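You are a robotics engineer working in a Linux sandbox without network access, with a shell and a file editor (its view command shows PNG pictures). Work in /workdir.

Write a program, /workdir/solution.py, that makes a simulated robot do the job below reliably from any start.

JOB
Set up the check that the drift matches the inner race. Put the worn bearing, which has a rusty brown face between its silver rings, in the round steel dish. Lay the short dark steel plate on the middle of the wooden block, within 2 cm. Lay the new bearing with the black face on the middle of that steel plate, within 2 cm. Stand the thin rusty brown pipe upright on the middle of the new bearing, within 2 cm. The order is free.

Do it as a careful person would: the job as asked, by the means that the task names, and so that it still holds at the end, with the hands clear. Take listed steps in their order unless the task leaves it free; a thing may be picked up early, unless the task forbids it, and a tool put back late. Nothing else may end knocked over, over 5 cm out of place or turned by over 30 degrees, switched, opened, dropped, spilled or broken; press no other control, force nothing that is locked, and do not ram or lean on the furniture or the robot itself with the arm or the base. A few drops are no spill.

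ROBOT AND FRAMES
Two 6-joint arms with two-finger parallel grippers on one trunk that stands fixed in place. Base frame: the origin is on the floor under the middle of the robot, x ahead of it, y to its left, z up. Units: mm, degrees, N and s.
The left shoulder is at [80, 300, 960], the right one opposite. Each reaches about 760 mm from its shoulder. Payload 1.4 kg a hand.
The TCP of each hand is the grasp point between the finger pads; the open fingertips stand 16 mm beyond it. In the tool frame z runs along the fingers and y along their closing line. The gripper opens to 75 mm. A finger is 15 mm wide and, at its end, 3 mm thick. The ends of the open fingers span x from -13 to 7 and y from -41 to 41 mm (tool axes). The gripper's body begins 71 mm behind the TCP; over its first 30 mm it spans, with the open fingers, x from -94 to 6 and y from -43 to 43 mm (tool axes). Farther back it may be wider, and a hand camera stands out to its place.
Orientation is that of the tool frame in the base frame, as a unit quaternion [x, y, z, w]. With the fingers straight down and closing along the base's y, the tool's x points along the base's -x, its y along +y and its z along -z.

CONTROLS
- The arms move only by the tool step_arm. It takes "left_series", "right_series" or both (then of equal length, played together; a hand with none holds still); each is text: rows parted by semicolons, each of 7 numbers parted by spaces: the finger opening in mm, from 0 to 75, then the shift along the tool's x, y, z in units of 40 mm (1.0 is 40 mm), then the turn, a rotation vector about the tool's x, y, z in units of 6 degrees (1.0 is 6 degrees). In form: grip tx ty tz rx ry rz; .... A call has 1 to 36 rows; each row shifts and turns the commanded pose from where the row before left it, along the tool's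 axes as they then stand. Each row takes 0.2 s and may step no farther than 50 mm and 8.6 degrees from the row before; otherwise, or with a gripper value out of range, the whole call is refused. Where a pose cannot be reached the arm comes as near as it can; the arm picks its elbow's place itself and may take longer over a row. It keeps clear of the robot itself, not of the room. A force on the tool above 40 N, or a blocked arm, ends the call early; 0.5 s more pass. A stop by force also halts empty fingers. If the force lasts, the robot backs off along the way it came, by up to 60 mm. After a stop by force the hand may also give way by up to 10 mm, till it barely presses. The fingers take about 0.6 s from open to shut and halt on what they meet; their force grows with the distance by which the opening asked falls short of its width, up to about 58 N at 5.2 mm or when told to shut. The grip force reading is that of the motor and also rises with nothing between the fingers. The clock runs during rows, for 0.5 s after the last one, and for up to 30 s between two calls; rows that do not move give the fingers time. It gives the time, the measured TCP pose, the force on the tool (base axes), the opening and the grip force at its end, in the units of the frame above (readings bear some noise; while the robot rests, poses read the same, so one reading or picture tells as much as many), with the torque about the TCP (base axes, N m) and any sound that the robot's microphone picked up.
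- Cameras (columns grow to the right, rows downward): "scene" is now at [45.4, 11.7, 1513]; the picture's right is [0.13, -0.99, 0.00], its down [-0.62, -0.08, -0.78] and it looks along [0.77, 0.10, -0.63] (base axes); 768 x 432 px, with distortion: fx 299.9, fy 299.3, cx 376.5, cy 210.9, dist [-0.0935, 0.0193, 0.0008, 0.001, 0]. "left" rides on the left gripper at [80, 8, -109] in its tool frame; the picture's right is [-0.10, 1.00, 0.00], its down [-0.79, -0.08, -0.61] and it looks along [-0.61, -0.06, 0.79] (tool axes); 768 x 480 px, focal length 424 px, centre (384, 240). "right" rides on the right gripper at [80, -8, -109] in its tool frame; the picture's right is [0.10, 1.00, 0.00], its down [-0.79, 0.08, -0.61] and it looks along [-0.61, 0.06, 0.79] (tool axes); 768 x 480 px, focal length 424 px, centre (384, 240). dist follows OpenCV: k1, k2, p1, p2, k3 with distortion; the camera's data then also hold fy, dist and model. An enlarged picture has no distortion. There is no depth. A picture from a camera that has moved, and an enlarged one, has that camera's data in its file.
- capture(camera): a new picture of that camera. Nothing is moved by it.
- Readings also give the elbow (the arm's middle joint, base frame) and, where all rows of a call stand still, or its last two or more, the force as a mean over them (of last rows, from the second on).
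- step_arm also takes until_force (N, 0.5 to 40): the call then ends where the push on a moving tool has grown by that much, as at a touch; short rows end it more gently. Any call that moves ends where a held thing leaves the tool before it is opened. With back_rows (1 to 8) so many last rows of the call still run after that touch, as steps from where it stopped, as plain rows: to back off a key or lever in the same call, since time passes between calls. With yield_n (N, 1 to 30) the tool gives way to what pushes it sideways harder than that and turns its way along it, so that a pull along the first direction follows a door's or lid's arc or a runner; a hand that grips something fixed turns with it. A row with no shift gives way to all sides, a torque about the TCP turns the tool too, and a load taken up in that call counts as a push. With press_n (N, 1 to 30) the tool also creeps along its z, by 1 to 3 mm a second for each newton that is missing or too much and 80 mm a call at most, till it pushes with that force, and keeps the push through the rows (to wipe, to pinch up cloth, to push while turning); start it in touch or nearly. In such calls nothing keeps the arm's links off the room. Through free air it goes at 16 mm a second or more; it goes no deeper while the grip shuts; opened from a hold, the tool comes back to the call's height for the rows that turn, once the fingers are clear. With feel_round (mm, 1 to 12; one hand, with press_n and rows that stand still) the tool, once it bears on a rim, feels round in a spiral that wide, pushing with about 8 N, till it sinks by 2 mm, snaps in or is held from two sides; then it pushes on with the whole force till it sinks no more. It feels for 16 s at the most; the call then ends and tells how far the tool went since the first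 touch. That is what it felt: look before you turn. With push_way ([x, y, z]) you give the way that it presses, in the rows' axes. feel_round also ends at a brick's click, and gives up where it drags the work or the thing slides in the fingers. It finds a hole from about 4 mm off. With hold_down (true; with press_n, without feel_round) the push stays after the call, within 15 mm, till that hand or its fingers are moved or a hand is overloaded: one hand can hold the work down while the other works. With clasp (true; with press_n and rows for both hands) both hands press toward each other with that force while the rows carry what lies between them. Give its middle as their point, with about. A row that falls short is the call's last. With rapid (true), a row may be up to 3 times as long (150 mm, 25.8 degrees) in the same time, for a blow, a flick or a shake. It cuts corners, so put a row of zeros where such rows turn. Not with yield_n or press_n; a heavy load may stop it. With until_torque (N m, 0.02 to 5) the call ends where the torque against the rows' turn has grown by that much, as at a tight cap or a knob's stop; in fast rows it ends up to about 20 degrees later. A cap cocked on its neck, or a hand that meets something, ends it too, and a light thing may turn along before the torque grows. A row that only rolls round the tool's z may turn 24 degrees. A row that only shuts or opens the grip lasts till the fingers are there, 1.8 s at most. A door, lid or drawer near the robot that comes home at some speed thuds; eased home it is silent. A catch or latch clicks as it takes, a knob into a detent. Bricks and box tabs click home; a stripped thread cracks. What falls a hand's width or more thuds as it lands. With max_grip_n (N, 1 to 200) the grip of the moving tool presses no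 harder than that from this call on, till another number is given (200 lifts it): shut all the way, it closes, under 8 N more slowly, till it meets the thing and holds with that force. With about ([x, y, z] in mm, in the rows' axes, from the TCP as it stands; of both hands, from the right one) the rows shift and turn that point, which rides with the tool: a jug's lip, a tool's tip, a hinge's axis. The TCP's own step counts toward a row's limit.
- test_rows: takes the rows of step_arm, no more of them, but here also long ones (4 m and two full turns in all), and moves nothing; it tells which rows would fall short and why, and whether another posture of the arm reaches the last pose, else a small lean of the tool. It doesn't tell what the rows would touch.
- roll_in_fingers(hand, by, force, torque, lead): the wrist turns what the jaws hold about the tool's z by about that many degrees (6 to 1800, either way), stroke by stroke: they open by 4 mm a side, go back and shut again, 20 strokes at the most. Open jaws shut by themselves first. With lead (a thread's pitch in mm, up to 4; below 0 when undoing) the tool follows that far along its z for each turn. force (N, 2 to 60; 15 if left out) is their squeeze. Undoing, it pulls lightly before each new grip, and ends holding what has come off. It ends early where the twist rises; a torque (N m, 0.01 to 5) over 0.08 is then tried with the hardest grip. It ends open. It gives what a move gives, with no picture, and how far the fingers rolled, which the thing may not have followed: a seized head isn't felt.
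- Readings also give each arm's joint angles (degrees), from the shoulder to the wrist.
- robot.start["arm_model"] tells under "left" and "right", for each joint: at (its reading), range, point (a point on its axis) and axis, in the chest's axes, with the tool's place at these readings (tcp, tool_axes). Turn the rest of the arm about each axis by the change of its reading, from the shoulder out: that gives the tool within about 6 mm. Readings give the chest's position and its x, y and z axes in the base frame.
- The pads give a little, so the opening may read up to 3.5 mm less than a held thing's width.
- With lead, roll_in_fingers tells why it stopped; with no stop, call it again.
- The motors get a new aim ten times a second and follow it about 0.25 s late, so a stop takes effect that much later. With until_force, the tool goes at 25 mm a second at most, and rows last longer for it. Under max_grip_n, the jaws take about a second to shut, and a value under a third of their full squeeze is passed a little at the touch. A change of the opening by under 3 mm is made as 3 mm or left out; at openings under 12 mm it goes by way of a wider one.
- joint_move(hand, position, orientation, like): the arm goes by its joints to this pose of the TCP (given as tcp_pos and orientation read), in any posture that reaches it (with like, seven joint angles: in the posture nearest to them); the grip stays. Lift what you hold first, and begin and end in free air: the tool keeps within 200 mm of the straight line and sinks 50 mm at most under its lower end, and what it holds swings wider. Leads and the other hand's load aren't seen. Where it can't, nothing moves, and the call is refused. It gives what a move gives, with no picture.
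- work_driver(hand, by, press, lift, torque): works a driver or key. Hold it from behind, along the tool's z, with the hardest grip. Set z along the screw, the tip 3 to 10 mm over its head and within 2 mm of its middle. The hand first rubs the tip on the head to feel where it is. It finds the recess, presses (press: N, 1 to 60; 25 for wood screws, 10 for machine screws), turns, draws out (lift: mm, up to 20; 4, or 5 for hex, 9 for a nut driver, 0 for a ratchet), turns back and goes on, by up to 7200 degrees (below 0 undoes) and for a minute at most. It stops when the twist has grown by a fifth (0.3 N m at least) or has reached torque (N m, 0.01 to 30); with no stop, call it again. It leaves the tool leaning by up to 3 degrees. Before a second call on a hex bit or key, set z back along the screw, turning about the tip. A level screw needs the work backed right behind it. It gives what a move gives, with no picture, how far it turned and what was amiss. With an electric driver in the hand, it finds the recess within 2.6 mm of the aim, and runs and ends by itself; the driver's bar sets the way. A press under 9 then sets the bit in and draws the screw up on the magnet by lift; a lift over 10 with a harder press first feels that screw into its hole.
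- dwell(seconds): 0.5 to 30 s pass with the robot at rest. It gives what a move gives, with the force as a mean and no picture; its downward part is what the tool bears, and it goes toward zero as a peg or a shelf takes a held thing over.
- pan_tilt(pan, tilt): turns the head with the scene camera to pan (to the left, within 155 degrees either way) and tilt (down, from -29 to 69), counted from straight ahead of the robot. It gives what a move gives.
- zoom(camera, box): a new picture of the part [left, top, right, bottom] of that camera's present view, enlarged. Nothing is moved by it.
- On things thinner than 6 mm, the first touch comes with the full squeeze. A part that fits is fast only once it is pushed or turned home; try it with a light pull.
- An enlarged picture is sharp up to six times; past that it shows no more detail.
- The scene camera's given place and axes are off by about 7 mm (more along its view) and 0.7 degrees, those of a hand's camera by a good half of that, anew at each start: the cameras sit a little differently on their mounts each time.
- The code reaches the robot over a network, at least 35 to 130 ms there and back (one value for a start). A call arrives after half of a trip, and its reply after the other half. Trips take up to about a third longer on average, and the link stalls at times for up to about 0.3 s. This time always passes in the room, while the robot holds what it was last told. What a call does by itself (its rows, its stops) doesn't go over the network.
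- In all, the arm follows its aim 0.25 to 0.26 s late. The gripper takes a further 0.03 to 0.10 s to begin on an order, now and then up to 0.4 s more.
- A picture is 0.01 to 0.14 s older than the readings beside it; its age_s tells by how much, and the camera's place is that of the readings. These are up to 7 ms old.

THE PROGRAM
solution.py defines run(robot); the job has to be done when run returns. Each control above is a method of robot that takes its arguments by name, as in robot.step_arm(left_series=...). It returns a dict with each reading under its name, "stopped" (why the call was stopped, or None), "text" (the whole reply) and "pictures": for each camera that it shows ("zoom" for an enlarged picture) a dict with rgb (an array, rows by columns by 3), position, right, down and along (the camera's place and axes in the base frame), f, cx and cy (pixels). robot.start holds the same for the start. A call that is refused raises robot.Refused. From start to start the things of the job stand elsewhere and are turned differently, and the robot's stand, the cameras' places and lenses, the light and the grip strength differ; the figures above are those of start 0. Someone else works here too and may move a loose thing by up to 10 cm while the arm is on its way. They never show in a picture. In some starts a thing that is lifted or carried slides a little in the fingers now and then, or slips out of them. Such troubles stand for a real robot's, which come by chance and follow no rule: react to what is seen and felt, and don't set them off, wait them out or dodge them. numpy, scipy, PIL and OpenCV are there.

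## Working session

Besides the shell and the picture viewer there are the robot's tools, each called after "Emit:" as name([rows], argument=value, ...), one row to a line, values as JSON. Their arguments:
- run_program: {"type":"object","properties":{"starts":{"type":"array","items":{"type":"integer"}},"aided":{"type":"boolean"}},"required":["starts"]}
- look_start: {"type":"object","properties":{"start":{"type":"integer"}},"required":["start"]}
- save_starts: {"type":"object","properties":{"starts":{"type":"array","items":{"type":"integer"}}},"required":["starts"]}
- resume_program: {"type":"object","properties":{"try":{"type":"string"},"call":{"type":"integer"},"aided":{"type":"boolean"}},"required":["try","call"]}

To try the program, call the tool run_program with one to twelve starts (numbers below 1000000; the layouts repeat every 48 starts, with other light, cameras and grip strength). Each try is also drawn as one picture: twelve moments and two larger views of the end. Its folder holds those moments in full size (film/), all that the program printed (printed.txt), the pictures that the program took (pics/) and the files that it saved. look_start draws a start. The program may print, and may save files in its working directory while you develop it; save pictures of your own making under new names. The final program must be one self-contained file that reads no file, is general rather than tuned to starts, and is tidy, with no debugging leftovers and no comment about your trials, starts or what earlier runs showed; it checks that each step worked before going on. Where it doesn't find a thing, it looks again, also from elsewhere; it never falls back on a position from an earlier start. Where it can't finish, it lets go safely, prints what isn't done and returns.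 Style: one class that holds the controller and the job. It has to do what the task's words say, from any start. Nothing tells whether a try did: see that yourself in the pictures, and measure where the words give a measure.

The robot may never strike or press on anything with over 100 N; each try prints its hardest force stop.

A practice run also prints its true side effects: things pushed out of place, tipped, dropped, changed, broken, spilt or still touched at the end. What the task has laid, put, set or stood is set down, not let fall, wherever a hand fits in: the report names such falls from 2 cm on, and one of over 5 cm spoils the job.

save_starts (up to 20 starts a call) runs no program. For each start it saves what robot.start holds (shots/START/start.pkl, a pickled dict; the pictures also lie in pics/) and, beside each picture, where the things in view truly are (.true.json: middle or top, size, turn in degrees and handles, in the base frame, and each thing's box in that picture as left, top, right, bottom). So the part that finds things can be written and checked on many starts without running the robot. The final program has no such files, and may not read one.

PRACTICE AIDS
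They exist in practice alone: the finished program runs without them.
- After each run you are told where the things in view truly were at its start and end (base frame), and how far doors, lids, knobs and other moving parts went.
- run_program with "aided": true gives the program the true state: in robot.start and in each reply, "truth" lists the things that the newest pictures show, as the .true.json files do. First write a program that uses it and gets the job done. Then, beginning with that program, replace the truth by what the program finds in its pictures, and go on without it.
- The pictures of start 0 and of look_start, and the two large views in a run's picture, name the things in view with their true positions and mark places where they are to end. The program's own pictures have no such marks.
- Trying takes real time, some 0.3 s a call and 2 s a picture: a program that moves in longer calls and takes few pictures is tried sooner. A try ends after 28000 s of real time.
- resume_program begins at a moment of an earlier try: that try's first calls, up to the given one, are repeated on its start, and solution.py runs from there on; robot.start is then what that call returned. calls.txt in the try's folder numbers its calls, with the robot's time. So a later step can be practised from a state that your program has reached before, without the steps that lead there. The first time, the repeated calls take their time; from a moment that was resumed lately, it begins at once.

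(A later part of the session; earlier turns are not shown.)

```bash
cd /workdir && cat src/a_head.py src/z_dev.py
```

```text
"""Drift check: worn bearing into the dish; plate, new bearing and pipe stacked on the block.

Poses are 4x4 matrices in the base frame (mm, degrees). The scene camera maps the bench by
fitting each thing's outline to its pictures; a hand camera then tells where its hand truly is
in that map before anything is touched. After each move the bench is mapped anew.
"""
from collections import Counter
from contextlib import suppress
from functools import cache
from itertools import product
from types import SimpleNamespace

import cv2
import numpy as np
from scipy.spatial.transform import Rotation

HANDS = ("left", "right")
BENCH, BENCH_THICK = 860.0, 40.0  # the bench top's height and thickness
NEAR_SIDE, FAR_SIDE, TILE = 330, 1020, 280  # the scene camera's tiles: x range and half width
HEAD_TILT = 48
SIDE_BOX = [176, 110, 592, 370]  # the part of a hand's picture that shows between its fingers

NAMES = ("block", "dish", "plate", "new", "worn", "pipe")  # what can bear a thing comes before it
BOXES, BEARINGS = ("block", "plate"), ("new", "worn")
ROUND = ("dish", "pipe", *BEARINGS)
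GOAL = {"plate": "block", "new": "plate", "worn": "dish", "pipe": "new"}
# Half sizes along each thing's own axes. The pipe's z points to its flared, struck head.
HALF = {"block": (50, 45, 19), "plate": (42.5, 19, 6), "new": (20, 20, 6), "worn": (20, 20, 6),
        "dish": (74, 74, 21), "pipe": (12, 12, 67.5)}
# The least and the most of each face's redness and brightness beside the bench (logarithms).
COLOURS = {"block": ((-1, 1), (0.2, 2)), "plate": ((0.03, 0.2), (-0.8, 0.2)),
           "pipe": ((0.06, 0.4), (-1.6, 0)), "new": ((-1, -0.04), (-2, 2)),
           "worn": ((0.08, 1), (-2, 2))}
# The least share of its outline at which a thing counts as seen: on the bench, and from near by.
FOUND, CLEAR = {**dict.fromkeys(NAMES, 0.33), "pipe": 0.41}, 0.35

# How a fallen thing may lean, or stand on edge: its turns about its own y and x axes.
TUMBLES = {"plate": [(tilt, 0) for tilt in (15, 30, 45, 90)] + [(0, tilt) for tilt in (20, 40, 65, 90)],
           "pipe": [(tilt, 0) for tilt in (60, 70, 80, 100, 110, 120)],
           **dict.fromkeys(BEARINGS, [(tilt, 0) for tilt in (20, 40, 65, 90, 115)])}

DISH_FLOOR = 14  # how high above the bench the dish bears a thing
# How far a thing may have slid (mm) and turned (degrees) in the fingers, in the tool's axes.
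SLIDE = {"plate": (4, 1, 4, 1, 4, 1), "pipe": (6, 1, 4, 1, 4, 1), "new": (3, 1, 3, 0, 0, 0),
         "worn": (3, 1, 3, 0, 0, 0)}
# How far off the middle (mm) and how tilted (degrees) a thing may be set down, for more reach.
LEEWAY = {"plate": (8, 6), "new": (8, 10), "worn": (25, 10), "pipe": (1.5, 1)}
REGRASP = 10  # the cost of laying a thing down to take it anew
MOST_MOVES = 9  # how often one thing is moved before it is given up

PARK = np.array([-35.0, -5, 105, 45, 90, 0])  # joints; swung out of the scene camera's view
WAIT = np.array([-11.0, 38, 58, 45, 90, 0])  # the same with a load: low, and over the bench
SHOULDER = np.array([0.0, 1, 0, 0, 0, 0])  # a turn of the shoulder alone lowers the hand
PIPE_SAG = np.array([0.0, 0, 0, 1.5, 0, 0])  # how far the pipe's weight bends the wrist
STRAIGHT_ELBOW = 20.0  # near this reading the arm is stretched
PINCH = np.array([0.0, 0, 11])  # where the fingertips hold a thing (tool axes)
TIPS = np.array([(7, -2, 17.5), (7, 2, 17.5), (-9, -2, 17), (-9, 2, 17)])  # the shut tips' corners
PLAY = 6  # how far each open finger stands from the thing that it is to take
# A finger's outer and inner outline, as its hand's camera sees them (tool axes, from its pad).
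FINGER_EDGES = (((6, 0, 16), (6, 1.5, 16), (6, 3.2, 8), (6, 5.6, -8), (6, 8, -16), (6, 12.2, -26),
                 (6, 18.1, -40), (6, 22.9, -52)),
                ((0, 0, 17), (-8, 0, 15.2), (-16, 0, 8), (-30, 0, -19)))


class DriftCheck:
    """The controller of both arms, and the job."""

    def __init__(self, robot):
        self.robot = robot
        self.now = robot.start
        self.arms = [self.read_arm(hand) for hand in HANDS]
        self.things = {}
        self.edge = None
        self.bench_colour = None
        self.scene = None
        self.random = np.random.default_rng(0)
        self.moves, self.mishaps, self.fallen, self.busy_with = Counter(), Counter(), set(), None

    def note(self, *what):
        pass

    # ---------------------------------------------------------------- geometry

    @staticmethod
    def pose(axes=np.eye(3), place=(0, 0, 0)):
        """Poses from axes (..., 3, 3) and places (..., 3)."""
        axes, place = np.asarray(axes, float), np.asarray(place, float)
        out = np.zeros(np.broadcast_shapes(axes.shape[:-2], place.shape[:-1]) + (4, 4))
        out[..., :3, :3], out[..., :3, 3], out[..., 3, 3] = axes, place, 1
        return out

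    @staticmethod
    def turn(order, *angles):
        """Rotation matrices for turns about the moving axes named in order."""
        angles = np.stack(np.broadcast_arrays(*angles), -1)
        turns = Rotation.from_euler(order, angles.reshape(-1, len(order)), degrees=True)
        return turns.as_matrix().reshape(*angles.shape[:-1], 3, 3)

    @classmethod
    def tool_axes(cls, heading, lean, roll=0):
        """Fingers down, leant toward heading with the camera behind, then rolled."""
        return cls.turn("ZYZ", heading, 180 - np.asarray(lean), roll)

    @classmethod
    def nudged(cls, pose, steps, pivot):
        """A pose after small steps (..., 6): a shift, and a rotation vector about pivot."""
        spin = Rotation.from_rotvec(steps[..., 3:], degrees=True).as_matrix()
        return cls.pose(spin, pivot - spin @ pivot + steps[..., :3]) @ pose

    @staticmethod
    def apply(pose, points):
        """Points (n, 3) carried by poses (..., 4, 4)."""
        return points @ np.swapaxes(pose[..., :3, :3], -1, -2) + pose[..., None, :3, 3]

    @staticmethod
    def grid(*values):
        """Every combination of the values, as one flat array for each."""
        return [a.ravel() for a in np.meshgrid(*[np.asarray(v, float) for v in values])]

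    @staticmethod
    def heading(vector):
        return np.degrees(np.arctan2(vector[..., 1], vector[..., 0]))

    def place(self, name):
        return self.things[name][:3, 3]

    def distance(self, name, points):
        """How far points lie outside a mapped thing (below 0 inside); of the dish, its wall."""
        local = (points - self.place(name)) @ self.things[name][:3, :3]
        radius = np.hypot(local[..., 0], local[..., 1])
        if name in BOXES:
            over = np.abs(local) - HALF[name]
        elif name == "dish":
            from_wall = np.abs(radius - 67 - local[..., 2] / 3) - 3
            over = np.stack([from_wall, np.abs(local[..., 2]) - HALF[name][2]], -1)
        else:
            over = np.stack([radius, np.abs(local[..., 2])], -1) - HALF[name][1:]
        return np.linalg.norm(np.maximum(over, 0), axis=-1) + np.minimum(over.max(-1), 0)

    @staticmethod
    def hull(name):
        """Points on the outside of a thing, in its own axes."""
        a, b, c = HALF[name]
        if name in BOXES:
            return np.array(list(product(np.linspace(-a, a, 5), (-b, 0, b), (-c, c))))
        return np.array([(a * np.cos(t), b * np.sin(t), z) for t in np.arange(8) * np.pi / 4
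                         for z in np.linspace(-c, c, 2 + int(c // 12))])

    @staticmethod
    def hand_points(opening):
        """Points on the outside of the fingers, and of the rest of the hand (tool axes)."""
        fingers = [(x, side * (opening / 2 + y), z)
                   for z, thick, width in ((16, 3, 15), (6, 4, 23), (-6, 6, 30), (-17, 9, 40),
                                           (-28, 13.5, 50), (-40, 19, 62), (-55, 25, 80),
                                           (-72, 32, 100))
                   for x in np.linspace(6, 6 - width, 2 + width // 20)
                   for y in (0, thick) for side in (-1, 1)]
        body = product((6, -27, -60, -94), (-50, -17, 17, 50), (-71, -100))
        wrist = product((-10, -44, -78), (-30, 30), (-130, -165, -200))
        rod = product((0, 20, 40, 60), (-10, 10), (-113, -125))
        camera = [(x, y, z) for x, z in ((104, -120), (89, -101), (70, -116), (85, -135))
                  for y in (-20, 0, 20)]
        return np.array(fingers), np.array([*body, *wrist, *rod, *camera], float)

    # ---------------------------------------------------------------- kinematics

    def read_arm(self, hand):
        model = self.now["arm_model"][hand]
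        real = np.linalg.norm(model["axis"], axis=1) > 0.5
        chest = self.pose(np.transpose(self.now["chest axes"]), self.now["chest position"])
        axes = np.array(model["axis"])[real] @ chest[:3, :3].T
        tool = Rotation.from_matrix(np.transpose(model["tool_axes"])).as_matrix()
        read = self.pose(Rotation.from_quat(self.now[hand + "_orientation"]).as_matrix(),
                         self.now[hand + "_tcp_pos"])
        return SimpleNamespace(
            hand=hand, real=real, at=np.array(model["at"])[real],
            range=np.array(model["range"])[real], axes=axes / np.linalg.norm(axes, axis=1)[:, None],
            points=self.apply(chest, np.array(model["point"])[real]),
            tool=chest @ self.pose(tool, model["tcp"]),
            mount=np.linalg.inv(read) @ self.view_of(self.now["pictures"][hand]).pose,
            mount_errors=[], errors=[], twist=np.eye(3), shift=np.zeros(3),
            opening=75.0, held=None, hold=None, onto=None, tries=0)

    def joints(self, arm):
        return np.array(self.now[arm.hand + "_joint angles"])[arm.real]

    def forward(self, arm, joints, with_axes=False):
        """The tool's pose, as the motors would read it, at joints (..., 6)."""
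        chain, points, axes = self.pose(), [], []
        for i, (axis, point) in enumerate(zip(arm.axes, arm.points)):
            angle = np.radians(joints[..., i] - arm.at[i])[..., None, None]
            cross = np.cross(np.eye(3), axis)
            spin = np.eye(3) + np.sin(angle) * cross + (1 - np.cos(angle)) * (cross @ cross)
            chain = chain @ self.pose(spin, point - spin @ point)
            points.append(chain[..., :3, :3] @ point + chain[..., :3, 3])
            axes.append(chain[..., :3, :3] @ axis)
        tool = chain @ arm.tool
        return (tool, np.stack(points, -2), np.stack(axes, -2)) if with_axes else tool

    def true_pose(self, arm, joints=None):
        """The tool's pose in the map, with the error that a camera last measured."""
        tool = self.forward(arm, self.joints(arm) if joints is None else joints)
        return self.pose(tool[..., :3, :3] @ arm.twist, tool[..., :3, 3] + arm.shift)

    def seen_at(self, arm, tool):
        """Take note that the tool truly stands at this pose of the map."""
        read = self.forward(arm, self.joints(arm))
        arm.twist, arm.shift = read[:3, :3].T @ tool[:3, :3], tool[:3, 3] - read[:3, 3]
        arm.errors.insert(0, (self.joints(arm), arm.twist, arm.shift))

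    def step_toward(self, arm, joints, poses, damping):
        """Steps of joints (n, 6) toward poses of the map, and the miss (mm; 3.5 to a degree)."""
        tool, points, lines = self.forward(arm, joints, with_axes=True)
        swing = Rotation.from_matrix(poses[:, :3, :3] @ (tool[:, :3, :3] @ arm.twist).swapaxes(1, 2))
        miss = np.hstack([poses[:, :3, 3] - arm.shift - tool[:, :3, 3], 200 * swing.as_rotvec()])
        slope = np.concatenate([np.cross(lines, tool[:, None, :3, 3] - points), 200 * lines], 2)
        normal = slope @ slope.swapaxes(1, 2) + damping ** 2 * np.eye(6)
        return np.degrees(np.linalg.solve(normal, slope @ miss[..., None])[..., 0]), miss

    def inverse(self, arm, poses):
        """Joints for poses (n, 4, 4) of the map, and the degrees to spare (below 0: no reach)."""
        wrists = self.apply(poses, np.array([[-44, 0, -170]]))[:, 0] - arm.shift - arm.points[0]
        joints = np.tile([0.0, 35, 75, 30, 90, 0], (len(poses), 1))
        joints[:, 0] = self.heading(wrists) * arm.axes[0, 2]
        spare = np.full(len(poses), -1.0)
        open_ = np.flatnonzero(np.linalg.norm(wrists, axis=1) < 640)
        for _ in range(20):
            if not len(open_):
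                break
            step, miss = self.step_toward(arm, joints[open_], poses[open_], 10)
            joints[open_] += step / np.maximum(1, np.abs(step).max(1, keepdims=True) / 25)
            there = np.linalg.norm(miss, axis=1) < 0.5
            spare[open_[there]], open_ = np.inf, open_[~there]
        limits = np.minimum(joints - arm.range[:, 0], arm.range[:, 1] - joints).min(1)
        return joints, np.min([spare, limits, joints[:, 2] - STRAIGHT_ELBOW], 0)

    # ---------------------------------------------------------------- moving

    def play(self, arm, rows, **options):
        """Run rows of shifts and turns; raise where the call is stopped."""
        for first in range(0, len(rows), 36):
            text = ";".join(" ".join(f"{v:.4f}" for v in (arm.opening, *row))
                            for row in rows[first:first + 36])
            self.now = self.robot.step_arm(**{arm.hand + "_series": text}, **options)
            if self.now["stopped"]:
                raise RuntimeError(f"the {arm.hand} arm was stopped: {self.now['stopped']}")

    def follow(self, arm, path, pace, **options):
        """Go along a path of joints, easing in and out, at about pace (mm a row)."""
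        tools = self.forward(arm, path)
        steps = np.linalg.inv(tools[:-1]) @ tools[1:]
        effort = np.maximum(np.linalg.norm(steps[:, :3, 3], axis=1) / pace,
                            np.degrees(Rotation.from_matrix(steps[:, :3, :3]).magnitude()) / 5)
        effort = np.r_[0, np.cumsum(effort + 1e-9)]
        time = np.linspace(0, 1, 2 + int(1.3 * effort[-1]))
        share = 0.6 * time + 0.2 * (1 - np.cos(np.pi * time))
        path = np.transpose([np.interp(share * effort[-1], effort, joint) for joint in path.T])
        tools = self.forward(arm, path)
        steps = np.linalg.inv(tools[:-1]) @ tools[1:]
        turns = Rotation.from_matrix(steps[:, :3, :3]).as_rotvec(degrees=True)
        self.play(arm, np.hstack([steps[:, :3, 3] / 40, turns / 6]), **options)

    def move(self, arm, goal, pace=10, **options):
        self.follow(arm, np.linspace(self.joints(arm), goal, 12), pace, **options)

    def raised(self, arm, joints, height):
        """Joints with the hand that much higher, by the shoulder alone."""
        reach = np.linalg.norm((self.forward(arm, joints)[:3, 3] - arm.points[1])[:2])
        return joints - np.degrees(height / reach) * SHOULDER

    def lift(self, arm, height, pace=8):
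        """Ask the shoulder for that much more height; return how much the hand has gained."""
        before = self.true_pose(arm)[2, 3]
        self.move(arm, self.raised(arm, self.joints(arm), height), pace)
        return self.true_pose(arm)[2, 3] - before

    def rise(self, arm, height):
        """Gain about that much height, against the load and the shoulder's friction."""
        for _ in range(3):
            if height > 5:
                height -= self.lift(arm, height + 12)

    def settle(self, arm, pose, within, tries=5):
        """Correct the soft arm until the tool stands at a pose of the map, within (x, y, z)."""
        for _ in range(tries):
            step, miss = self.step_toward(arm, self.joints(arm)[None], pose[None], 60)
            if (np.abs(miss[0]) < (*within, 3.5, 3.5, 3.5)).all():
                break
            self.move(arm, self.joints(arm) + step[0], 6)

    def travel(self, arm, goal, pace=25):
        """Go to joints through free air, arching as high as the things on the way need.

        After a long way, the arm's error is taken to be the one seen in the nearest posture."""
        time = np.linspace(0, 1, 41)[:, None]
        start = self.joints(arm)
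        share = np.clip((time - 0.1) / 0.8, 0, 1)
        arch = np.minimum(1, np.minimum(time, 1 - time) / 0.1)
        line = start + (goal - start) * share
        arched = [line - lift * arch * SHOULDER for lift in (0, 1.5, 3, 5, 8, 12, 17, 24)]
        from_ends = np.linalg.norm(self.forward(arm, line)[:, None, :3, 3]
                                   - self.forward(arm, line[[0, -1]])[:, :3, 3], axis=2).min(1)
        for path in arched:
            room = self.room(arm, self.true_pose(arm, path), arm.opening, bench=True)
            wanted = np.minimum(25, min(room[0], room[-1]) - 1 + 0.3 * from_ends)
            if (room >= wanted).all():
                break
        self.follow(arm, path, pace)
        if arm.errors and np.abs(goal - start).max() > 35:
            _, arm.twist, arm.shift = min(arm.errors, key=lambda seen: np.abs(seen[0] - goal).sum())

    def grip(self, arm, opening, force=200):
        """Set the fingers and return the gap that they come to."""
        arm.opening = float(opening)
        self.play(arm, np.zeros((2 if force == 200 else 5, 6)), max_grip_n=force)
        return self.gap(arm)

    def park(self, arm):
        goal = WAIT if arm.held else PARK
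        if np.abs(self.joints(arm) - goal).max() > 8:
            self.travel(arm, goal)


import pickle, time, traceback
np.set_printoptions(precision=1, suppress=True, linewidth=200)
TN={'worn bearing':'worn','new bearing':'new','short press plate':'plate','hardwood block':'block','steel drift pipe':'pipe','steel parts dish':'dish'}
def draw(J,im,view,name,P,col=(0,255,0)):
    eye=-P[:3,3]@P[:3,:3]
    if name in ROUND:
        sp=J.turn('Z',J.heading(eye)); P=P@J.pose(sp); eye=eye@sp
    pl,w,*ns=J.outline(name); f=np.maximum(*[eye@n.T-(pl*n).sum(1) for n in ns])>0
    for a,b in zip(J.pixels(view,J.apply(P,pl-.15*w))[f],J.pixels(view,J.apply(P,pl+.15*w))[f]):
        if np.abs(a).max()<3000 and np.abs(b).max()<3000: cv2.line(im,tuple(np.int32(a*16)),tuple(np.int32(b*16)),col,1,cv2.LINE_AA,4)
class Spy:
    def __init__(s,robot): s.r=robot; s.start=robot.start; s.Refused=robot.Refused; s.n=0; s.truth={}
    def __getattr__(s,k):
        def f(**kw):
            s.n+=1; r=getattr(s.r,k)(**kw)
            for a in r.get('truth') or []:
                if a['name'] in TN and 'centre' in a: s.truth[TN[a['name']]]=(s.n,np.array(a['centre']),a['yaw'],a['tilt'])
            return r
        return f
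class Dev(DriftCheck):
    def __init__(s,robot):
        s.f=open('log.txt','w'); s.k=0; s.recs=[]; super().__init__(Spy(robot))
    def log(s,*a): print('%3d %5.1f'%(s.robot.n,s.now['clock']),*a,file=s.f,flush=True)
    def tr(s,n):
        t=s.robot.truth.get(n)
        return '' if t is None or s.robot.n-t[0]>1 else 'TRUE %s y%.0f t%.1f'%t[1:]
    def save(s,view,tag,extra=(),skip=None):
        im=(view.rgb*(.7+.3*view.seen[...,None])).astype(np.uint8)
        for n,P in s.things.items():
            if n!=skip: draw(s,im,view,n,np.linalg.inv(view.pose)@P)
        for n,P in extra: draw(s,im,view,n,P,(0,255,255))
        s.k+=1; cv2.imwrite('d%03d_%s.jpg'%(s.robot.n,tag),im[:,:,::-1])
    def note(s,what,*a):
        rv=lambda R: Rotation.from_matrix(R).as_rotvec(degrees=True)
        if what=='found': s.fm=getattr(s,'fm',{}); s.fm[a[0]]=a[1]
        elif what=='survey':
            s.log('survey edge',s.edge,' '.join('%s %.2f %s'%(n,s.fm.get(n,0),s.place(n).round().astype(int) if n in s.things else 'MISSING') for n in NAMES))
            for i,v in enumerate(a[0]): s.save(v,'survey%d'%i)
        elif what=='located':
            arm,view,t,c=a; s.log('  located',t,'%.2f'%c,'tw',rv(arm.twist),'sh',arm.shift,'q',s.joints(arm).round().astype(int))
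            s.save(view,'loc_'+t,[(arm.held,np.linalg.inv(view.mount)@arm.hold)] if arm.held else (),arm.held)
        elif what=='hold':
            arm,views,st,c,pv=a; H=s.nudged(arm.hold,st,pv); s.log('  hold' if len(views)<2 else '  SIDE',arm.held,'%.2f'%c,'step',st,'at',H[:3,3],'gap',s.now[arm.hand+'_finger_gap'],s.tr(arm.held))
            for i,view in enumerate(views): s.save(view,'hold%d_'%i+arm.held,[(arm.held,np.linalg.inv(view.pose)@s.true_pose(arm)@H)],arm.held)
            if len(views)>1: pickle.dump(dict(views=[dict(rgb=v.rgb.astype(np.uint8),seen=v.seen.astype(np.uint8),pose=v.pose,f=v.f,centre=v.centre) for v in views],tool=s.true_pose(arm),hold=arm.hold,things=s.things,truth=s.robot.truth),open('side%03d.pkl'%s.robot.n,'wb'))
        elif what in('closing','hover'):
            arm,tool=a; P=s.true_pose(arm); s.log(' ',what,'err',(P-tool)[:3,3],rv(P[:3,:3]@tool[:3,:3].T),'F',s.now[arm.hand+'_contact_force'],'q',s.joints(arm).round().astype(int))
        elif what=='touch':
            arm=a[0]; P=s.true_pose(arm)@(arm.hold if arm.held else np.eye(4)); s.log('  touch asked %.0f gone %.1f above %.1f'%(a[1],a[2],s.true_pose(arm)[2,3]-a[3]),'thing',P[:3,3],'z',P[:2,2]*57.3,'Fz',s.now[arm.hand+'_contact_force'][2])
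        elif what=='released':
            arm=a[0]; P=s.true_pose(arm)@arm.hold; s.log(' ',what,'thing',P[:3,3],'z',P[:3,2]*57.3,'F',s.now[arm.hand+'_contact_force'])
        elif what=='stands':
            arm,foot,ax,A=a; T=s.robot.truth; s.log('  stands foot',foot,'tilt',ax[:2]*57.3,'mid',(foot+67.5*ax)[:2],'q',s.joints(arm).round().astype(int),*(('TRUE mid',((T['pipe'][1]-T['new'][1])@A)[:2],'t',T['pipe'][3]) if 'pipe' in T and 'new' in T else ()))
        elif what=='move':
            m=a[0]; s.log('MOVE',m.name,m.arm.hand,'%.0f'%m.cost,('DRAG',m.shift) if hasattr(m,'shift') else 'goal' if m.spot is None else ('via',m.spot[:2,3],s.heading(m.spot[:3,2 if m.name=='pipe' else 0]).round()))
        elif what=='tumbled':
            if a[1]>.35: s.log('  tumbled',a[0],'%.2f'%a[1],a[2],a[3]*57)
        else: s.log(what,*a)
def run(robot):
    J=Dev(robot); t=time.time()
    import builtins
    global print
    print=lambda *a,**k: builtins.print(*a,**k) if k else (builtins.print(*a),J.log('PRINT',*a))
    try: J.run()
    except Exception: J.log(traceback.format_exc()); builtins.print(traceback.format_exc()[-600:])
    J.log('end real %.0f'%(time.time()-t))
```

```bash
cd /workdir && cat src/b_vision.py src/c_hand.py
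```

```text
    # ---------------------------------------------------------------- pictures

    @staticmethod
    def edge_map(tone, faint=0.035):
        """Per pixel, how clear an edge is there, times the cosine and sine of twice its angle.

        An edge as weak as faint counts half."""
        across, down = (cv2.Sobel(tone, -1, *order, scale=1 / 8).reshape(*tone.shape[:2], -1)
                        for order in ((1, 0), (0, 1)))
        edges = np.dstack([(across ** 2 - down ** 2).mean(2), (2 * across * down).mean(2)])
        strength = np.sqrt((across ** 2 + down ** 2).mean(2))[..., None]
        return edges / ((strength + 1e-6) * (strength + faint))

    def view_of(self, picture):
        """A picture with its camera and its edges; the edges of rust aren't fooled by shadows."""
        axes = np.stack([picture["right"], picture["down"], picture["along"]], 1)
        rgb = np.asarray(picture["rgb"], np.float32)
        tone = np.log(cv2.GaussianBlur(rgb, (0, 0), 0.7) + 25)
        edges = self.edge_map(tone)
        redness = np.log(cv2.GaussianBlur(rgb, (0, 0), 1) + 8) @ np.float32([2, -1, -1])
        return SimpleNamespace(
            pose=self.pose(Rotation.from_matrix(axes).as_matrix(), picture["position"]), rgb=rgb,
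            f=picture["f"], centre=np.array([picture["cx"], picture["cy"]]), tone=tone, edges=edges,
            rust=0.5 * edges + 0.7 * self.edge_map(redness), blurred={},
            seen=np.ones(rgb.shape[:2], np.float32))

    @staticmethod
    def pixels(view, points):
        """Where points, in the camera's axes, lie in its picture."""
        return view.f * points[..., :2] / np.maximum(points[..., 2:], 1) + view.centre

    @staticmethod
    def sample(image, pixels):
        """The image's values at pixels (m, n, 2); zero outside it."""
        return cv2.remap(image, pixels.astype(np.float32), None, cv2.INTER_LINEAR)

    @staticmethod
    @cache
    def outline(name):
        """Points on a thing's edges: place, direction, and the normals of the two faces there."""
        rows = []
        x, y, z = np.eye(3)

        def line(start, end, first, second):
            start, way = np.array(start, float), np.subtract(end, start)
            count = 2 + int(np.linalg.norm(way) / 9)
            rows.extend((start + way * (i + 0.5) / count, way / count, first, second)
                        for i in range(count))

        def circle(radius, height, face, wall):
            count = 16 + int(radius / 3)
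            for t in np.arange(count) * 2 * np.pi / count:
                out = x * np.cos(t) + y * np.sin(t)
                rows.append((radius * out + height * z, np.cross(z, out) * 2 * np.pi * radius / count,
                             face * z, wall * out))

        if name == "finger":
            for edge in FINGER_EDGES:
                for start, end in zip(edge, edge[1:]):
                    line(start, end, x, -z)
        elif name == "bench":
            for depth in (0, BENCH_THICK):
                line((0, -240, -depth), (0, 240, -depth), -x, z)
        elif name in BOXES:
            for turn, one, two in product(range(3), (-1, 1), (-1, 1)):
                way, first, second = np.roll(np.eye(3), turn, 0) * [[1], [one], [two]]
                line((first + second - way) * HALF[name], (first + second + way) * HALF[name],
                     first, second)
        elif name == "dish":
            circle(74, 21, 1, 0)
            circle(68, -19, 0, -1)
            circle(66, -21, 0, 1)
        elif name == "pipe":
            for side, radius in ((-1, 12), (1, 14)):
                line((0, 12 * side, -67.5), (0, 12 * side, 60), x, x)
                line((0, 12.3 * side, 61), (0, 14 * side, 66.5), x, x)
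                circle(radius, 67.5 * side, side, 1)
                circle(8.5, 67.5 * side, side, 0)
        else:
            for radius in (8.6, 11.7, 17.2, 19.8):
                circle(radius, 6, 1, 0)
            circle(20, -6, 0, 1)
        return np.array(rows).transpose(1, 0, 2)

    def mask(self, view, points, border=5):
        """Leave out the part of a picture that a body covers, given by points in the camera's axes."""
        corners = cv2.convexHull(self.pixels(view, points).clip(-5000, 5000).astype(np.int32))
        cv2.fillConvexPoly(view.seen, corners, 0)
        cv2.polylines(view.seen, [corners], True, 0, border)
        view.blurred.clear()

    @staticmethod
    def copy_of(view):
        return SimpleNamespace(**{**vars(view), "seen": view.seen.copy(), "blurred": {}})

    def edges_in(self, view, name, poses):
        """For poses of a thing in the camera's axes: its edges' ends in pixels, and which show."""
        eye = -np.einsum("mi,mij->mj", poses[:, :3, 3], poses[:, :3, :3])
        if name in ROUND:
            spin = self.turn("Z", self.heading(eye))
            poses, eye = poses @ self.pose(spin), np.einsum("mi,mij->mj", eye, spin)
        places, ways, *normals = self.outline(name)
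        facing = np.maximum(*[eye @ normal.T - (places * normal).sum(1) for normal in normals]) > 0
        poses = poses.astype(np.float32)
        starts, ends = (self.pixels(view, self.apply(poses, (places + side * ways).astype("f")))
                        for side in (-0.5, 0.5))
        return starts, ends, facing

    def match(self, view, name, poses, blur=0):
        """For poses of a thing in the camera's axes: pixels of outline on edges, and in view."""
        kind = (name == "pipe", blur)
        if kind not in view.blurred:
            edges = (view.rust if name == "pipe" else view.edges) * view.seen[..., None]
            edges = cv2.GaussianBlur(edges, (0, 0), blur) * (1 + 0.6 * blur) if blur else edges
            view.blurred[kind] = np.dstack([edges, view.seen]).astype(np.float32)
        starts, ends, facing = self.edges_in(view, name, poses)
        found = self.sample(view.blurred[kind], (starts + ends) / 2)
        right, down = np.moveaxis(ends - starts, -1, 0)
        length = np.hypot(right, down) + 1e-6
        along = (found[..., 0] * (down ** 2 - right ** 2) - 2 * found[..., 1] * right * down) / length
        return (along * facing).sum(1), (length * found[..., 2] * facing).sum(1)

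    def clearness(self, view, name, poses, blur=0):
        """The share, about 0 to 0.8, of a thing's outline that shows at poses in the map."""
        on_edges, in_view = self.match(view, name, np.linalg.inv(view.pose) @ poses, blur)
        return on_edges / (in_view + 60)

    def search(self, score, spread, blurs, count=200, start=0):
        """The step, of about the given spread, that scores best as the picture is sharpened."""
        spread = np.asarray(spread, float)
        middle, scatter = start + np.zeros(len(spread)), np.eye(len(spread))
        for blur in np.repeat(blurs, 3):
            tries = self.random.multivariate_normal(middle, scatter, count).clip(-3.5, 3.5)
            tries[0] = middle
            merit = score(tries * spread, blur) - 0.004 * (tries ** 2 * (spread > 0)).sum(1)
            best = tries[np.argsort(-merit)[:count // 10]]
            scatter = 0.2 * scatter + 0.8 * (best - middle).T @ (best - middle) / len(best)
            middle = best[:len(best) // 2].mean(0)
        return middle * spread

    def best_search(self, score, spread, blurs, rounds=1):
        """The best step of several searches, and its score. Later rounds begin at random."""
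        steps = np.array([self.search(score, spread, blurs[skip:], 250,
                                      (number > 0) * self.random.normal(size=len(spread)))
                          for number in range(rounds) for skip in (0, 0, 1, 2)])
        scores = score(steps, 0)
        return steps[np.argmax(scores)], scores.max()

    # ---------------------------------------------------------------- the hand cameras

    def hand_view(self, arm, box=None):
        """A picture from the hand, placed by its own fingers, which are then masked out."""
        if box:
            view = self.view_of(self.robot.zoom(camera=arm.hand, box=box)["pictures"]["zoom"])
        else:
            view = self.view_of(self.robot.capture(camera=arm.hand)["pictures"][arm.hand])
        gap = self.gap(arm)
        if not arm.held and not box and len(arm.mount_errors) < 5:
            fingers = [self.pose(np.diag([1, side, 1]), (0, side * gap / 2, 0)) for side in (-1, 1)]

            def score(steps, blur):
                tool = np.linalg.inv(self.pose(place=steps) @ arm.mount)
                on_edges, in_view = np.sum([self.match(view, "finger", tool @ finger, blur)
                                            for finger in fingers], 0)
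                return on_edges / in_view

            arm.mount_errors.append(self.search(score, (4, 4, 4), (8, 4, 2, 1, 0)))
        view.mount = self.pose(place=np.median(arm.mount_errors, 0)) @ arm.mount
        view.pose = self.true_pose(arm) @ view.mount
        self.mask_hand(view, arm, np.array(list(product((8, -94), (-75, 75), (-64, -72)))))
        return view

    def mask_hand(self, view, arm, body):
        fingers = self.hand_points(self.gap(arm))[0]
        for part in (fingers[fingers[:, 1] > 0], fingers[fingers[:, 1] < 0], body):
            self.mask(view, self.apply(np.linalg.inv(view.pose) @ self.true_pose(arm), part))

    def look_at(self, arm, point, back, height):
        """A picture from a hand held that far before a point and that high, placed in the map."""
        toward = point - arm.points[0]
        reach = np.linalg.norm(toward[:2])
        place = arm.points[0] + toward * min(reach - back, 500) / reach
        place[2] = BENCH + height
        joints, _ = self.inverse(arm, self.pose(self.tool_axes([self.heading(toward)], 28), place))
        self.travel(arm, joints[0])
        view = self.hand_view(arm)
        if self.things:
            nearest = min(self.things, key=lambda name: np.linalg.norm(self.place(name) - point))
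            self.locate(arm, view, nearest, 1.3)
        view.middle, view.sharper = point[1], False
        view.bench = self.bench_in(view)
        return view

    def locate(self, arm, picture, target, doubt):
        """Correct the hand's place in the map from its picture; return whether the target showed.

        All things near by are fitted together; the map may be stretched a little about the target."""
        pivot, view = self.place(target), self.copy_of(picture)
        names = [name for name in self.things if np.linalg.norm(self.place(name) - pivot) < 230]
        for holder in self.arms:
            if holder.held:
                load = np.linalg.inv(view.pose) @ self.true_pose(holder) @ holder.hold
                self.mask(view, self.apply(load, self.hull(holder.held) * 1.05))

        def score(steps, blur):
            into_camera, total = np.linalg.inv(self.nudged(view.pose, steps[:, :6], pivot)), 0
            for name in names:
                stretch = self.pose(place=steps[:, 6:] * (self.place(name) - pivot))
                on_edges, in_view = self.match(view, name, into_camera @ stretch @ self.things[name],
                                               blur)
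                total = total + (1 if name == target else 0.4) * on_edges / (in_view + 150)
            return total

        spread = (*(doubt * np.array([12, 12, 8, 2.5, 2.5, 2.5])), 0.015, 0.012, 0)
        blurs, rounds = ((8, 5, 3, 2, 1, 0, 0), 3) if doubt > 0.5 else ((4, 2, 1, 0, 0), 1)
        view.pose = self.nudged(view.pose, self.best_search(score, spread, blurs, rounds)[0][:6], pivot)
        seen = self.refine(view, target, self.things[target], 2)
        clear = self.clearness(view, target, seen[None])[0]
        if clear < CLEAR - (0 if doubt > 0.5 else 0.07):
            self.note("located", arm, view, target, clear)
            return False
        picture.pose, self.things[target] = view.pose, seen
        self.seen_at(arm, view.pose @ np.linalg.inv(view.mount))
        self.note("located", arm, view, target, clear)
        return True

    def hold_score(self, arm, views, pivot):
        """A function that tells how clearly pictures show a held thing after steps about pivot."""
        def score(steps, blur):
            poses = tool @ self.nudged(arm.hold, steps, pivot)
            return np.mean([self.clearness(view, arm.held, poses, blur) for view in views], 0)

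        tool = self.true_pose(arm)
        return score

    def see_hold(self, arm, view):
        """Measure how the hand holds its thing. A small change may be noise, and counts in part."""
        middle, slide = arm.hold[:3, 3], SLIDE[arm.held]
        score = self.hold_score(arm, [view], middle)
        step, clear = self.best_search(score, slide, (6, 3, 1.5, 0, 0))
        step *= np.clip(np.linalg.norm(step / np.maximum(slide, 2)) / 2, 0.5, 1)
        self.note("hold", arm, [view], step, clear, middle)
        if clear > 0.27:
            arm.hold = self.nudged(arm.hold, step, middle)

    def see_lean(self, arm, views):
        """Measure how the upright pipe is held, from its own hand and from the side.

        Above the fingers only a sliver of it shows, so every lean about its foot is tried."""
        foot = arm.hold[:3, 3] - HALF["pipe"][2] * arm.hold[:3, 2]
        score = self.hold_score(arm, views, foot)
        lean, shift = self.grid(np.arange(-12, 12.1, 0.3), np.arange(-2.5, 2.6, 0.5))
        steps = np.c_[np.outer(shift, np.cross((0, 1, 0), arm.hold[:3, 2])), np.outer(lean, (0, 1, 0))]
        steps += self.best_search(score, SLIDE["pipe"], (6, 3, 1.5, 0, 0))[0]
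        step = steps[np.argmax(score(steps, 0))]
        step += self.search(lambda more, blur: score(step + more, blur),
                            (1, 0.5, 1, 0.5, 0.3, 0.5), (0, 0))
        self.note("hold", arm, views, step, score(step[None], 0)[0], foot)
        if score(step[None], 0)[0] > 0.27:
            arm.hold = self.nudged(arm.hold, step, foot)

    def watch(self, helper, arm):
        """Bring the free hand to where it sees the stack from the side; return whether it does."""
        aside, back, height = self.grid(range(40, 91, 10), range(220, 421, 40), (150, 180))
        heading = self.heading(self.true_pose(arm)[:3, 2]) - np.sign(helper.points[0, 1]) * aside
        places = self.place("new") - self.turn("Z", heading)[:, :, 0] * back[:, None]
        places[:, 2] = BENCH + height
        joints, cost = self.rate(helper, self.pose(self.tool_axes(heading, 33), places), 75, ())
        if not np.isfinite(cost).any():
            return False
        helper.opening = 75.0
        self.travel(helper, joints[np.argmin(cost + back / 15 - aside / 3)])
        return self.locate(helper, self.hand_view(helper), "block", 1.3)

    def side_view(self, helper, arm):
        """The watching hand's picture, placed by the new bearing; or None, if that doesn't show.

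        Only its strong edges count for the pipe, which is nearly as dark as the fingers on it."""
        view, bearing = self.hand_view(helper, SIDE_BOX), self.things["new"]
        masked = self.copy_of(view)
        self.mask_hand(masked, arm, self.hand_points(0)[1])
        if not self.locate(helper, masked, "new", 0.3):
            return None
        view.pose = self.pose(place=(bearing - self.things["new"])[:3, 3]) @ masked.pose
        view.rust, self.things["new"] = 3 * self.edge_map(view.tone, 0.4), bearing
        return view
```

```bash
cd /workdir && cat src/d_scene.py; cat xr.sh lg.sh chk.py dr.py; ls runs | tail -30
```

```text
    # ---------------------------------------------------------------- the scene camera

    def scene_view(self, middle, half):
        """An enlarged picture of the box with that middle and those half sizes."""
        camera = self.scene
        corners = middle + np.array(list(product((-1, 1), repeat=3))) * half - camera["position"]
        lens = np.array([[camera["f"], 0, camera["cx"]], [0, camera["fy"], camera["cy"]], [0, 0, 1]])
        local = corners @ np.transpose([camera["right"], camera["down"], camera["along"]])
        pixels = cv2.projectPoints(local, np.zeros(3), np.zeros(3), lens,
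                                   np.array(camera["dist"], float))[0][:, 0]
        pixels = np.clip(pixels, 0, camera["rgb"].shape[1::-1])
        box = [*np.floor(pixels.min(0)), *np.ceil(pixels.max(0))]
        reply = self.robot.zoom(camera="scene", box=[int(side) for side in box])
        view = self.view_of(reply["pictures"]["zoom"])
        view.middle, view.bench, view.sharper = middle[1], self.bench_colour, True
        return view

    def tiles(self, near_side):
        """Two enlarged pictures of the bench, deep enough to show the pipe on its stack."""
        return [self.scene_view(np.array([(near_side + FAR_SIDE) / 2, y, BENCH]),
                                ((FAR_SIDE - near_side) / 2, TILE, 0)) for y in (-200, 240)]

    def floor(self, name, x, y):
        """The height at which a thing is borne there: by the bench, or by a mapped thing."""
        floor = np.full(x.shape, BENCH)
        for other in NAMES[:NAMES.index(name)]:
            if other in self.things and {name, other} != set(BEARINGS):
                level = self.place(other)[2]
                points = np.stack([x, y, np.full(x.shape, level)], -1)
                if other == "dish":
                    over = np.linalg.norm(points - self.place(other), axis=-1) < 70
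                else:
                    over = self.distance(other, points) < 0
                top = BENCH + DISH_FLOOR if other == "dish" else level + HALF[other][2]
                floor = np.where(over, np.maximum(floor, top), floor)
        return floor

    def resting(self, name, x, y, yaw, upright=False, floor=None):
        """Poses of a thing that lies flat there; the pipe may stand upright instead."""
        x, y, yaw = np.broadcast_arrays(x, y, yaw)
        floor = self.floor(name, x, y) if floor is None else np.full(x.shape, floor)
        lying = name == "pipe" and not upright
        tilt, height = (89, HALF[name][0] + 1) if lying else (0, HALF[name][2])
        return self.pose(self.turn("ZY", yaw, tilt), np.stack([x, y, floor + height], -1))

    def tumbled(self, name, x, y, axes):
        """Those poses there, with these axes, in which a thing stands on edge or leans on another."""
        hull = self.hull(name) @ axes.T
        low = hull[np.argmin(hull[:, 2])]
        poses = self.pose(axes, np.stack([x, y, self.floor(name, x + low[0], y + low[1]) - low[2]], -1))
        if abs(axes[2, 2]) < 0.01:
            return poses
        gap = np.full(x.shape, np.inf)
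        for other in self.things:
            gap = np.minimum(gap, self.distance(other, poses[:, None, :3, 3] + hull).min(1))
        return poses[(gap > -4) & (gap < 10)]

    @staticmethod
    def is_tumbled(name, pose):
        """Whether a thing at this pose neither lies flat nor stands upright."""
        return pose[2, 2] < 0.995 and (name != "pipe" or abs(pose[2, 2]) > 0.05)

    def at_rest(self, name, pose):
        """The resting pose that a thing comes to from about this one."""
        upright = name != "pipe" or abs(pose[2, 2]) > 0.7
        return self.resting(name, *pose[:2, 3], self.heading(pose[:3, 0 if upright else 2]), upright)

    def colour(self, view, name, poses):
        """How red and how bright a thing's face is at these poses, beside the bench."""
        if name in BOXES:
            face = np.array(list(product((-0.85, -0.6, 0.6, 0.85), (-0.8, 0.8), (1,)))) * HALF[name]
        elif name == "pipe":
            face = np.outer(np.linspace(-55, 55, 13), (0, 0, 1))
        else:
            face = np.array([(14.5 * np.cos(t), 14.5 * np.sin(t), 6) for t in np.arange(24) / 3.82])
        pixels = self.pixels(view, self.apply(np.linalg.inv(view.pose) @ poses, face))
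        red, green, _ = np.log((self.sample(view.rgb, pixels) + 5) / view.bench).T
        return np.median(red - green, 0), np.median(green, 0)

    def merit(self, view, name, poses, blur):
        """How well poses of a thing fit a picture: by its outline and by its colour."""
        merit = self.clearness(view, name, poses, blur)
        if name in COLOURS:
            for value, (low, high) in zip(self.colour(view, name, poses), COLOURS[name]):
                merit = merit - np.clip(3 * np.maximum(low - value, value - high), 0, 0.3)
        return merit

    def refine(self, view, name, pose, doubt=5):
        """The pose near this one, and on the same ground, whose outline fits a picture best."""
        def score(steps, blur):
            return self.clearness(view, name, self.nudged(pose, steps, foot), blur)

        points = self.apply(pose, self.hull(name))
        foot = points[points[:, 2] < points[:, 2].min() + 3].mean(0)
        tilt, turn = self.is_tumbled(name, pose), name in BOXES or pose[2, 2] < 0.995
        spread = doubt * np.array([1, 1, 0, tilt, tilt, turn])
        return self.nudged(pose, self.search(score, spread, (3, 1.5, 0), 100 + 100 * tilt), foot)

    def judge(self, view, name, pose):
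        """The merit of a refined pose (0 where mapped things are in its way), and that pose."""
        pose = self.refine(view, name, pose)
        sight = view.pose[:3, 3] - pose[:3, 3]
        sight = np.outer(np.arange(25, 90, 5), sight / np.linalg.norm(sight)) + pose[:3, 3]
        body = np.vstack([self.apply(pose, self.hull(name)), pose[:3, 3]])
        for other in self.things.keys() - {name}:
            hidden = other == "block" and self.distance(other, sight).min() < -3
            if hidden or self.distance(other, body).min() < -4:
                return 0, pose
        return self.merit(view, name, pose[None], 0)[0], pose

    def hunt(self, view, name, tumbled=False):
        """The likeliest poses of a thing in a picture of the bench, each with its merit."""
        step = 4 if name in BEARINGS else 7
        x, y = self.grid(self.edge + np.arange(8, 310, step),
                         view.middle + np.arange(-TILE + 20, TILE - 20, step))
        if tumbled:
            sets = [self.tumbled(name, x, y, self.turn("ZYX", yaw, *tilt))
                    for yaw in range(0, 360, 12) for tilt in TUMBLES[name]]
        else:
            yaws = {"block": range(0, 180, 15), "plate": range(0, 180, 12), "pipe": range(0, 180, 9)}
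            sets = [self.resting(name, x, y, yaw) for yaw in yaws.get(name, (0,))]
            sets += [self.resting(name, x, y, 0, upright=True)] if name == "pipe" else []
        sets = [poses for poses in sets if len(poses)]
        if not sets:
            return []
        merits = np.concatenate([self.merit(view, name, poses, 3) for poses in sets])
        poses, found = np.concatenate(sets), []
        for _ in range(5):
            best = poses[np.argmax(merits)]
            merits[np.linalg.norm(poses[:, :3, 3] - best[:3, 3], axis=1) < 18] = -1
            found.append(self.judge(view, name, best))
        return found

    def find_edge(self, tiles):
        """Find where the bench begins, and its colour.

        The edge may show a little askew. Of two such edges, the nearer is that of a shelf below."""
        x, yaw = self.grid(np.arange(NEAR_SIDE, NEAR_SIDE + 310), np.arange(-2, 2.1, 0.25))
        edges = self.pose(self.turn("Z", yaw), np.outer(x, (1, 0, 0)) + (0, 0, BENCH))
        merit = sum(self.clearness(view, "bench", edges @ self.pose(place=(0, view.middle, 0)), 1)
                    for view in tiles)
        self.edge = x[np.argmax(merit + x / 400)]
        self.bench_colour = np.mean([self.bench_in(view) for view in tiles], 0)

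    def bench_in(self, view):
        """The bench's colour in a picture."""
        points = np.transpose(self.grid(self.edge + np.arange(20, 220, 10),
                                        view.middle + np.arange(-240, 240, 10), [BENCH]))
        pixels = self.pixels(view, self.apply(np.linalg.inv(view.pose), points))[None]
        return np.median(self.sample(view.rgb, pixels)[self.sample(view.seen, pixels) > 0.9], 0) + 5

    def unexplained(self, view, name, before):
        """A picture without the edges of mapped things, and without what lay on this one."""
        view = self.copy_of(view)
        into_camera = np.linalg.inv(view.pose)
        for other, pose in self.things.items():
            starts, ends, facing = self.edges_in(view, other, (into_camera @ pose)[None])
            lines = np.stack([starts[facing], ends[facing]], 1).clip(-5000, 5000)
            cv2.polylines(view.seen, lines.round().astype(np.int32), False, 0, 3)
        for other in NAMES[NAMES.index(name) + 1:]:
            if other in before and other != "dish":
                self.mask(view, self.apply(into_camera @ before[other], self.hull(other)), 1)
        return view

    def look_closer(self, view, pose):
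        """The merit and pose of the pipe from a closer picture, which also tells its ends apart."""
        pose = self.at_rest("pipe", pose)
        if view.sharper:
            view = self.scene_view(pose[:3, 3], np.abs(pose[:3, 2]) * 55 + 35)
        ends = [pose] if pose[2, 2] > 0.5 else [pose, pose @ self.pose(self.turn("X", 180))]
        merit, pose = max((self.judge(view, "pipe", end) for end in ends), key=lambda pair: pair[0])
        return merit, pose, view

    def find(self, views, name, before):
        """Put a thing on the map if these pictures show it; before is the last map."""
        views = [self.unexplained(view, name, before) for view in views]
        found = [(*pair, view) for view in views for pair in self.hunt(view, name)]
        if name in before:
            covered = any(GOAL.get(other) == name and np.linalg.norm((pose - before[name])[:2, 3]) < 20
                          for other, pose in before.items())
            for view in views:
                merit, pose = self.judge(view, name, self.at_rest(name, before[name]))
                found.append((merit + (0.1 if covered else 0.04), pose, view))
        found.sort(key=lambda find: -find[0])
        if name == "pipe":
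            apart = [np.linalg.norm((pose - found[0][1])[:3, 3]) > 8 for _, pose, _ in found]
            found = [self.look_closer(found[i][2], found[i][1]) for i in {0, np.argmax(apart)}]
        merit, pose, _ = max(found, key=lambda find: find[0])
        self.note("found", name, merit, pose)
        pose, least = self.at_rest(name, pose), FOUND[name]
        if name in GOAL and self.moves[name] and merit < (0.55 if name in self.fallen else least):
            for clear, tumbled in [pair for view in views for pair in self.hunt(view, name, True)]:
                self.note("tumbled", name, clear, tumbled[:3, 3], tumbled[:3, 2])
                if clear - 0.1 > max(merit, least):
                    merit, pose = clear - 0.1, tumbled
        if merit > least:
            self.things[name] = pose
        return name in self.things

    def draw_map(self, sources, before):
        """Map each thing from the first of these sets of pictures that shows it."""
        self.things = {}
        for name in self.missing():
            any(self.find(views, name, before) for views in sources)

    def survey(self):
        """Map the bench anew; the free hands look for what the scene camera doesn't show."""
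        for arm in self.arms:
            self.park(arm)
        if self.scene is None:
            self.now = self.robot.pan_tilt(pan=0, tilt=HEAD_TILT)
            self.scene = self.robot.capture(camera="scene")["pictures"]["scene"]
            self.find_edge(self.tiles(NEAR_SIDE))
        tiles, before = self.tiles(self.edge - 40), self.things
        self.draw_map([tiles], before)
        self.note("survey", tiles)
        if self.missing():
            views = []
            for arm in self.arms:
                for part in () if arm.held else (1.3, 0):
                    point = np.array([self.edge + 120, part * arm.points[0, 1], BENCH])
                    views.append(self.look_at(arm, point, 210, 250))
                self.park(arm)
            self.draw_map([tiles, views], before)
            self.note("survey", views)

    def missing(self):
        held = [arm.held for arm in self.arms]
        return [name for name in NAMES if name not in self.things and name not in held]
#!/bin/sh
cd /workdir && cat src/[a-f]_*.py src/x_base.py - > solution.py && python3 -c "import solution"
#!/bin/sh
# lg.sh run from to
awk -v a=${2:-0} -v b=${3:-9999} '$1+0>=a && $1+0<=b' runs/$1/log.txt | sed -E 's/^ *([0-9]+) +[0-9.]+ +/\1 /; s/ +/ /g; s/\[ /[/g; s/\.\]/]/g; s/\. / /g' | cut -c1-170
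import sys,glob,re,numpy as np
for d in sorted(glob.glob('runs/%s_start*'%sys.argv[1])):
    L=open(d+'/log.txt').read().split('\n'); M={}; loc={}
    for l in L:
        if ' survey ' in l:
            for n,m in re.findall(r'(\w+) (-?\d\.\d\d) ',l): M[n]=min(M.get(n,9),float(m))
        for n,m in re.findall(r'located (\w+) (-?\d\.\d\d)',l): loc.setdefault(n,[]).append(float(m))
    st=[re.sub(r'\s+',' ',re.sub(r'q \[.*?\]','',l.split('stands')[1])) for l in L if 'stands' in l]
    print(d[-3:],'minmerit',' '.join('%s %.2f'%x for x in M.items()),'| loc',' '.join('%s %.2f'%(n[:2],min(v)) for n,v in loc.items()),'| side',sum('SIDE' in l for l in L),'moves',sum('MOVE' in l for l in L),L[-2].split('real')[-1])
    for s in st[-3:]: print('      ',s)
import re,sys,glob,numpy as np
for f in sys.argv[1:]:
    L=open(f).read().split('\n')
    for i,l in enumerate(L):
        if 'DRAG' in l:
            n=l.split()[3]; g=lambda s: np.array(re.search(n+r' -?\d\.\d\d \[(.*?)\]',s).group(1).split(),float)[:2]
            b=[x for x in L[:i] if ' survey ' in x][-1]; j=[k for k in range(i,len(L)) if ' survey ' in L[k]][0]
            cl=[re.sub(r'\s+',' ',x[x.index('err'):]) for x in L[i:j] if 'closing' in x]
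            try: print(f[5:17],n,l.split()[4],g(b),'ask',re.search(r'array\((.*?)\)',l).group(1).replace(' ',''),'got',g(L[j])-g(b),re.sub(r'\] \[.*q','] q',cl[0]) if cl else '')
            except Exception as e: print(f,'?')
027_start124
027_start125
027_start126
028_start124
029_start127
029_start128
029_start129
029_start130
029_start131
029_start132
029_start133
029_start134
029_start135
029_start136
029_start137
029_start138
030_start139
030_start140
030_start141
030_start142
030_start143
030_start144
030_start145
030_start146
030_start147
030_start150
030_start154
030_start171
031_start150
032_start150
```

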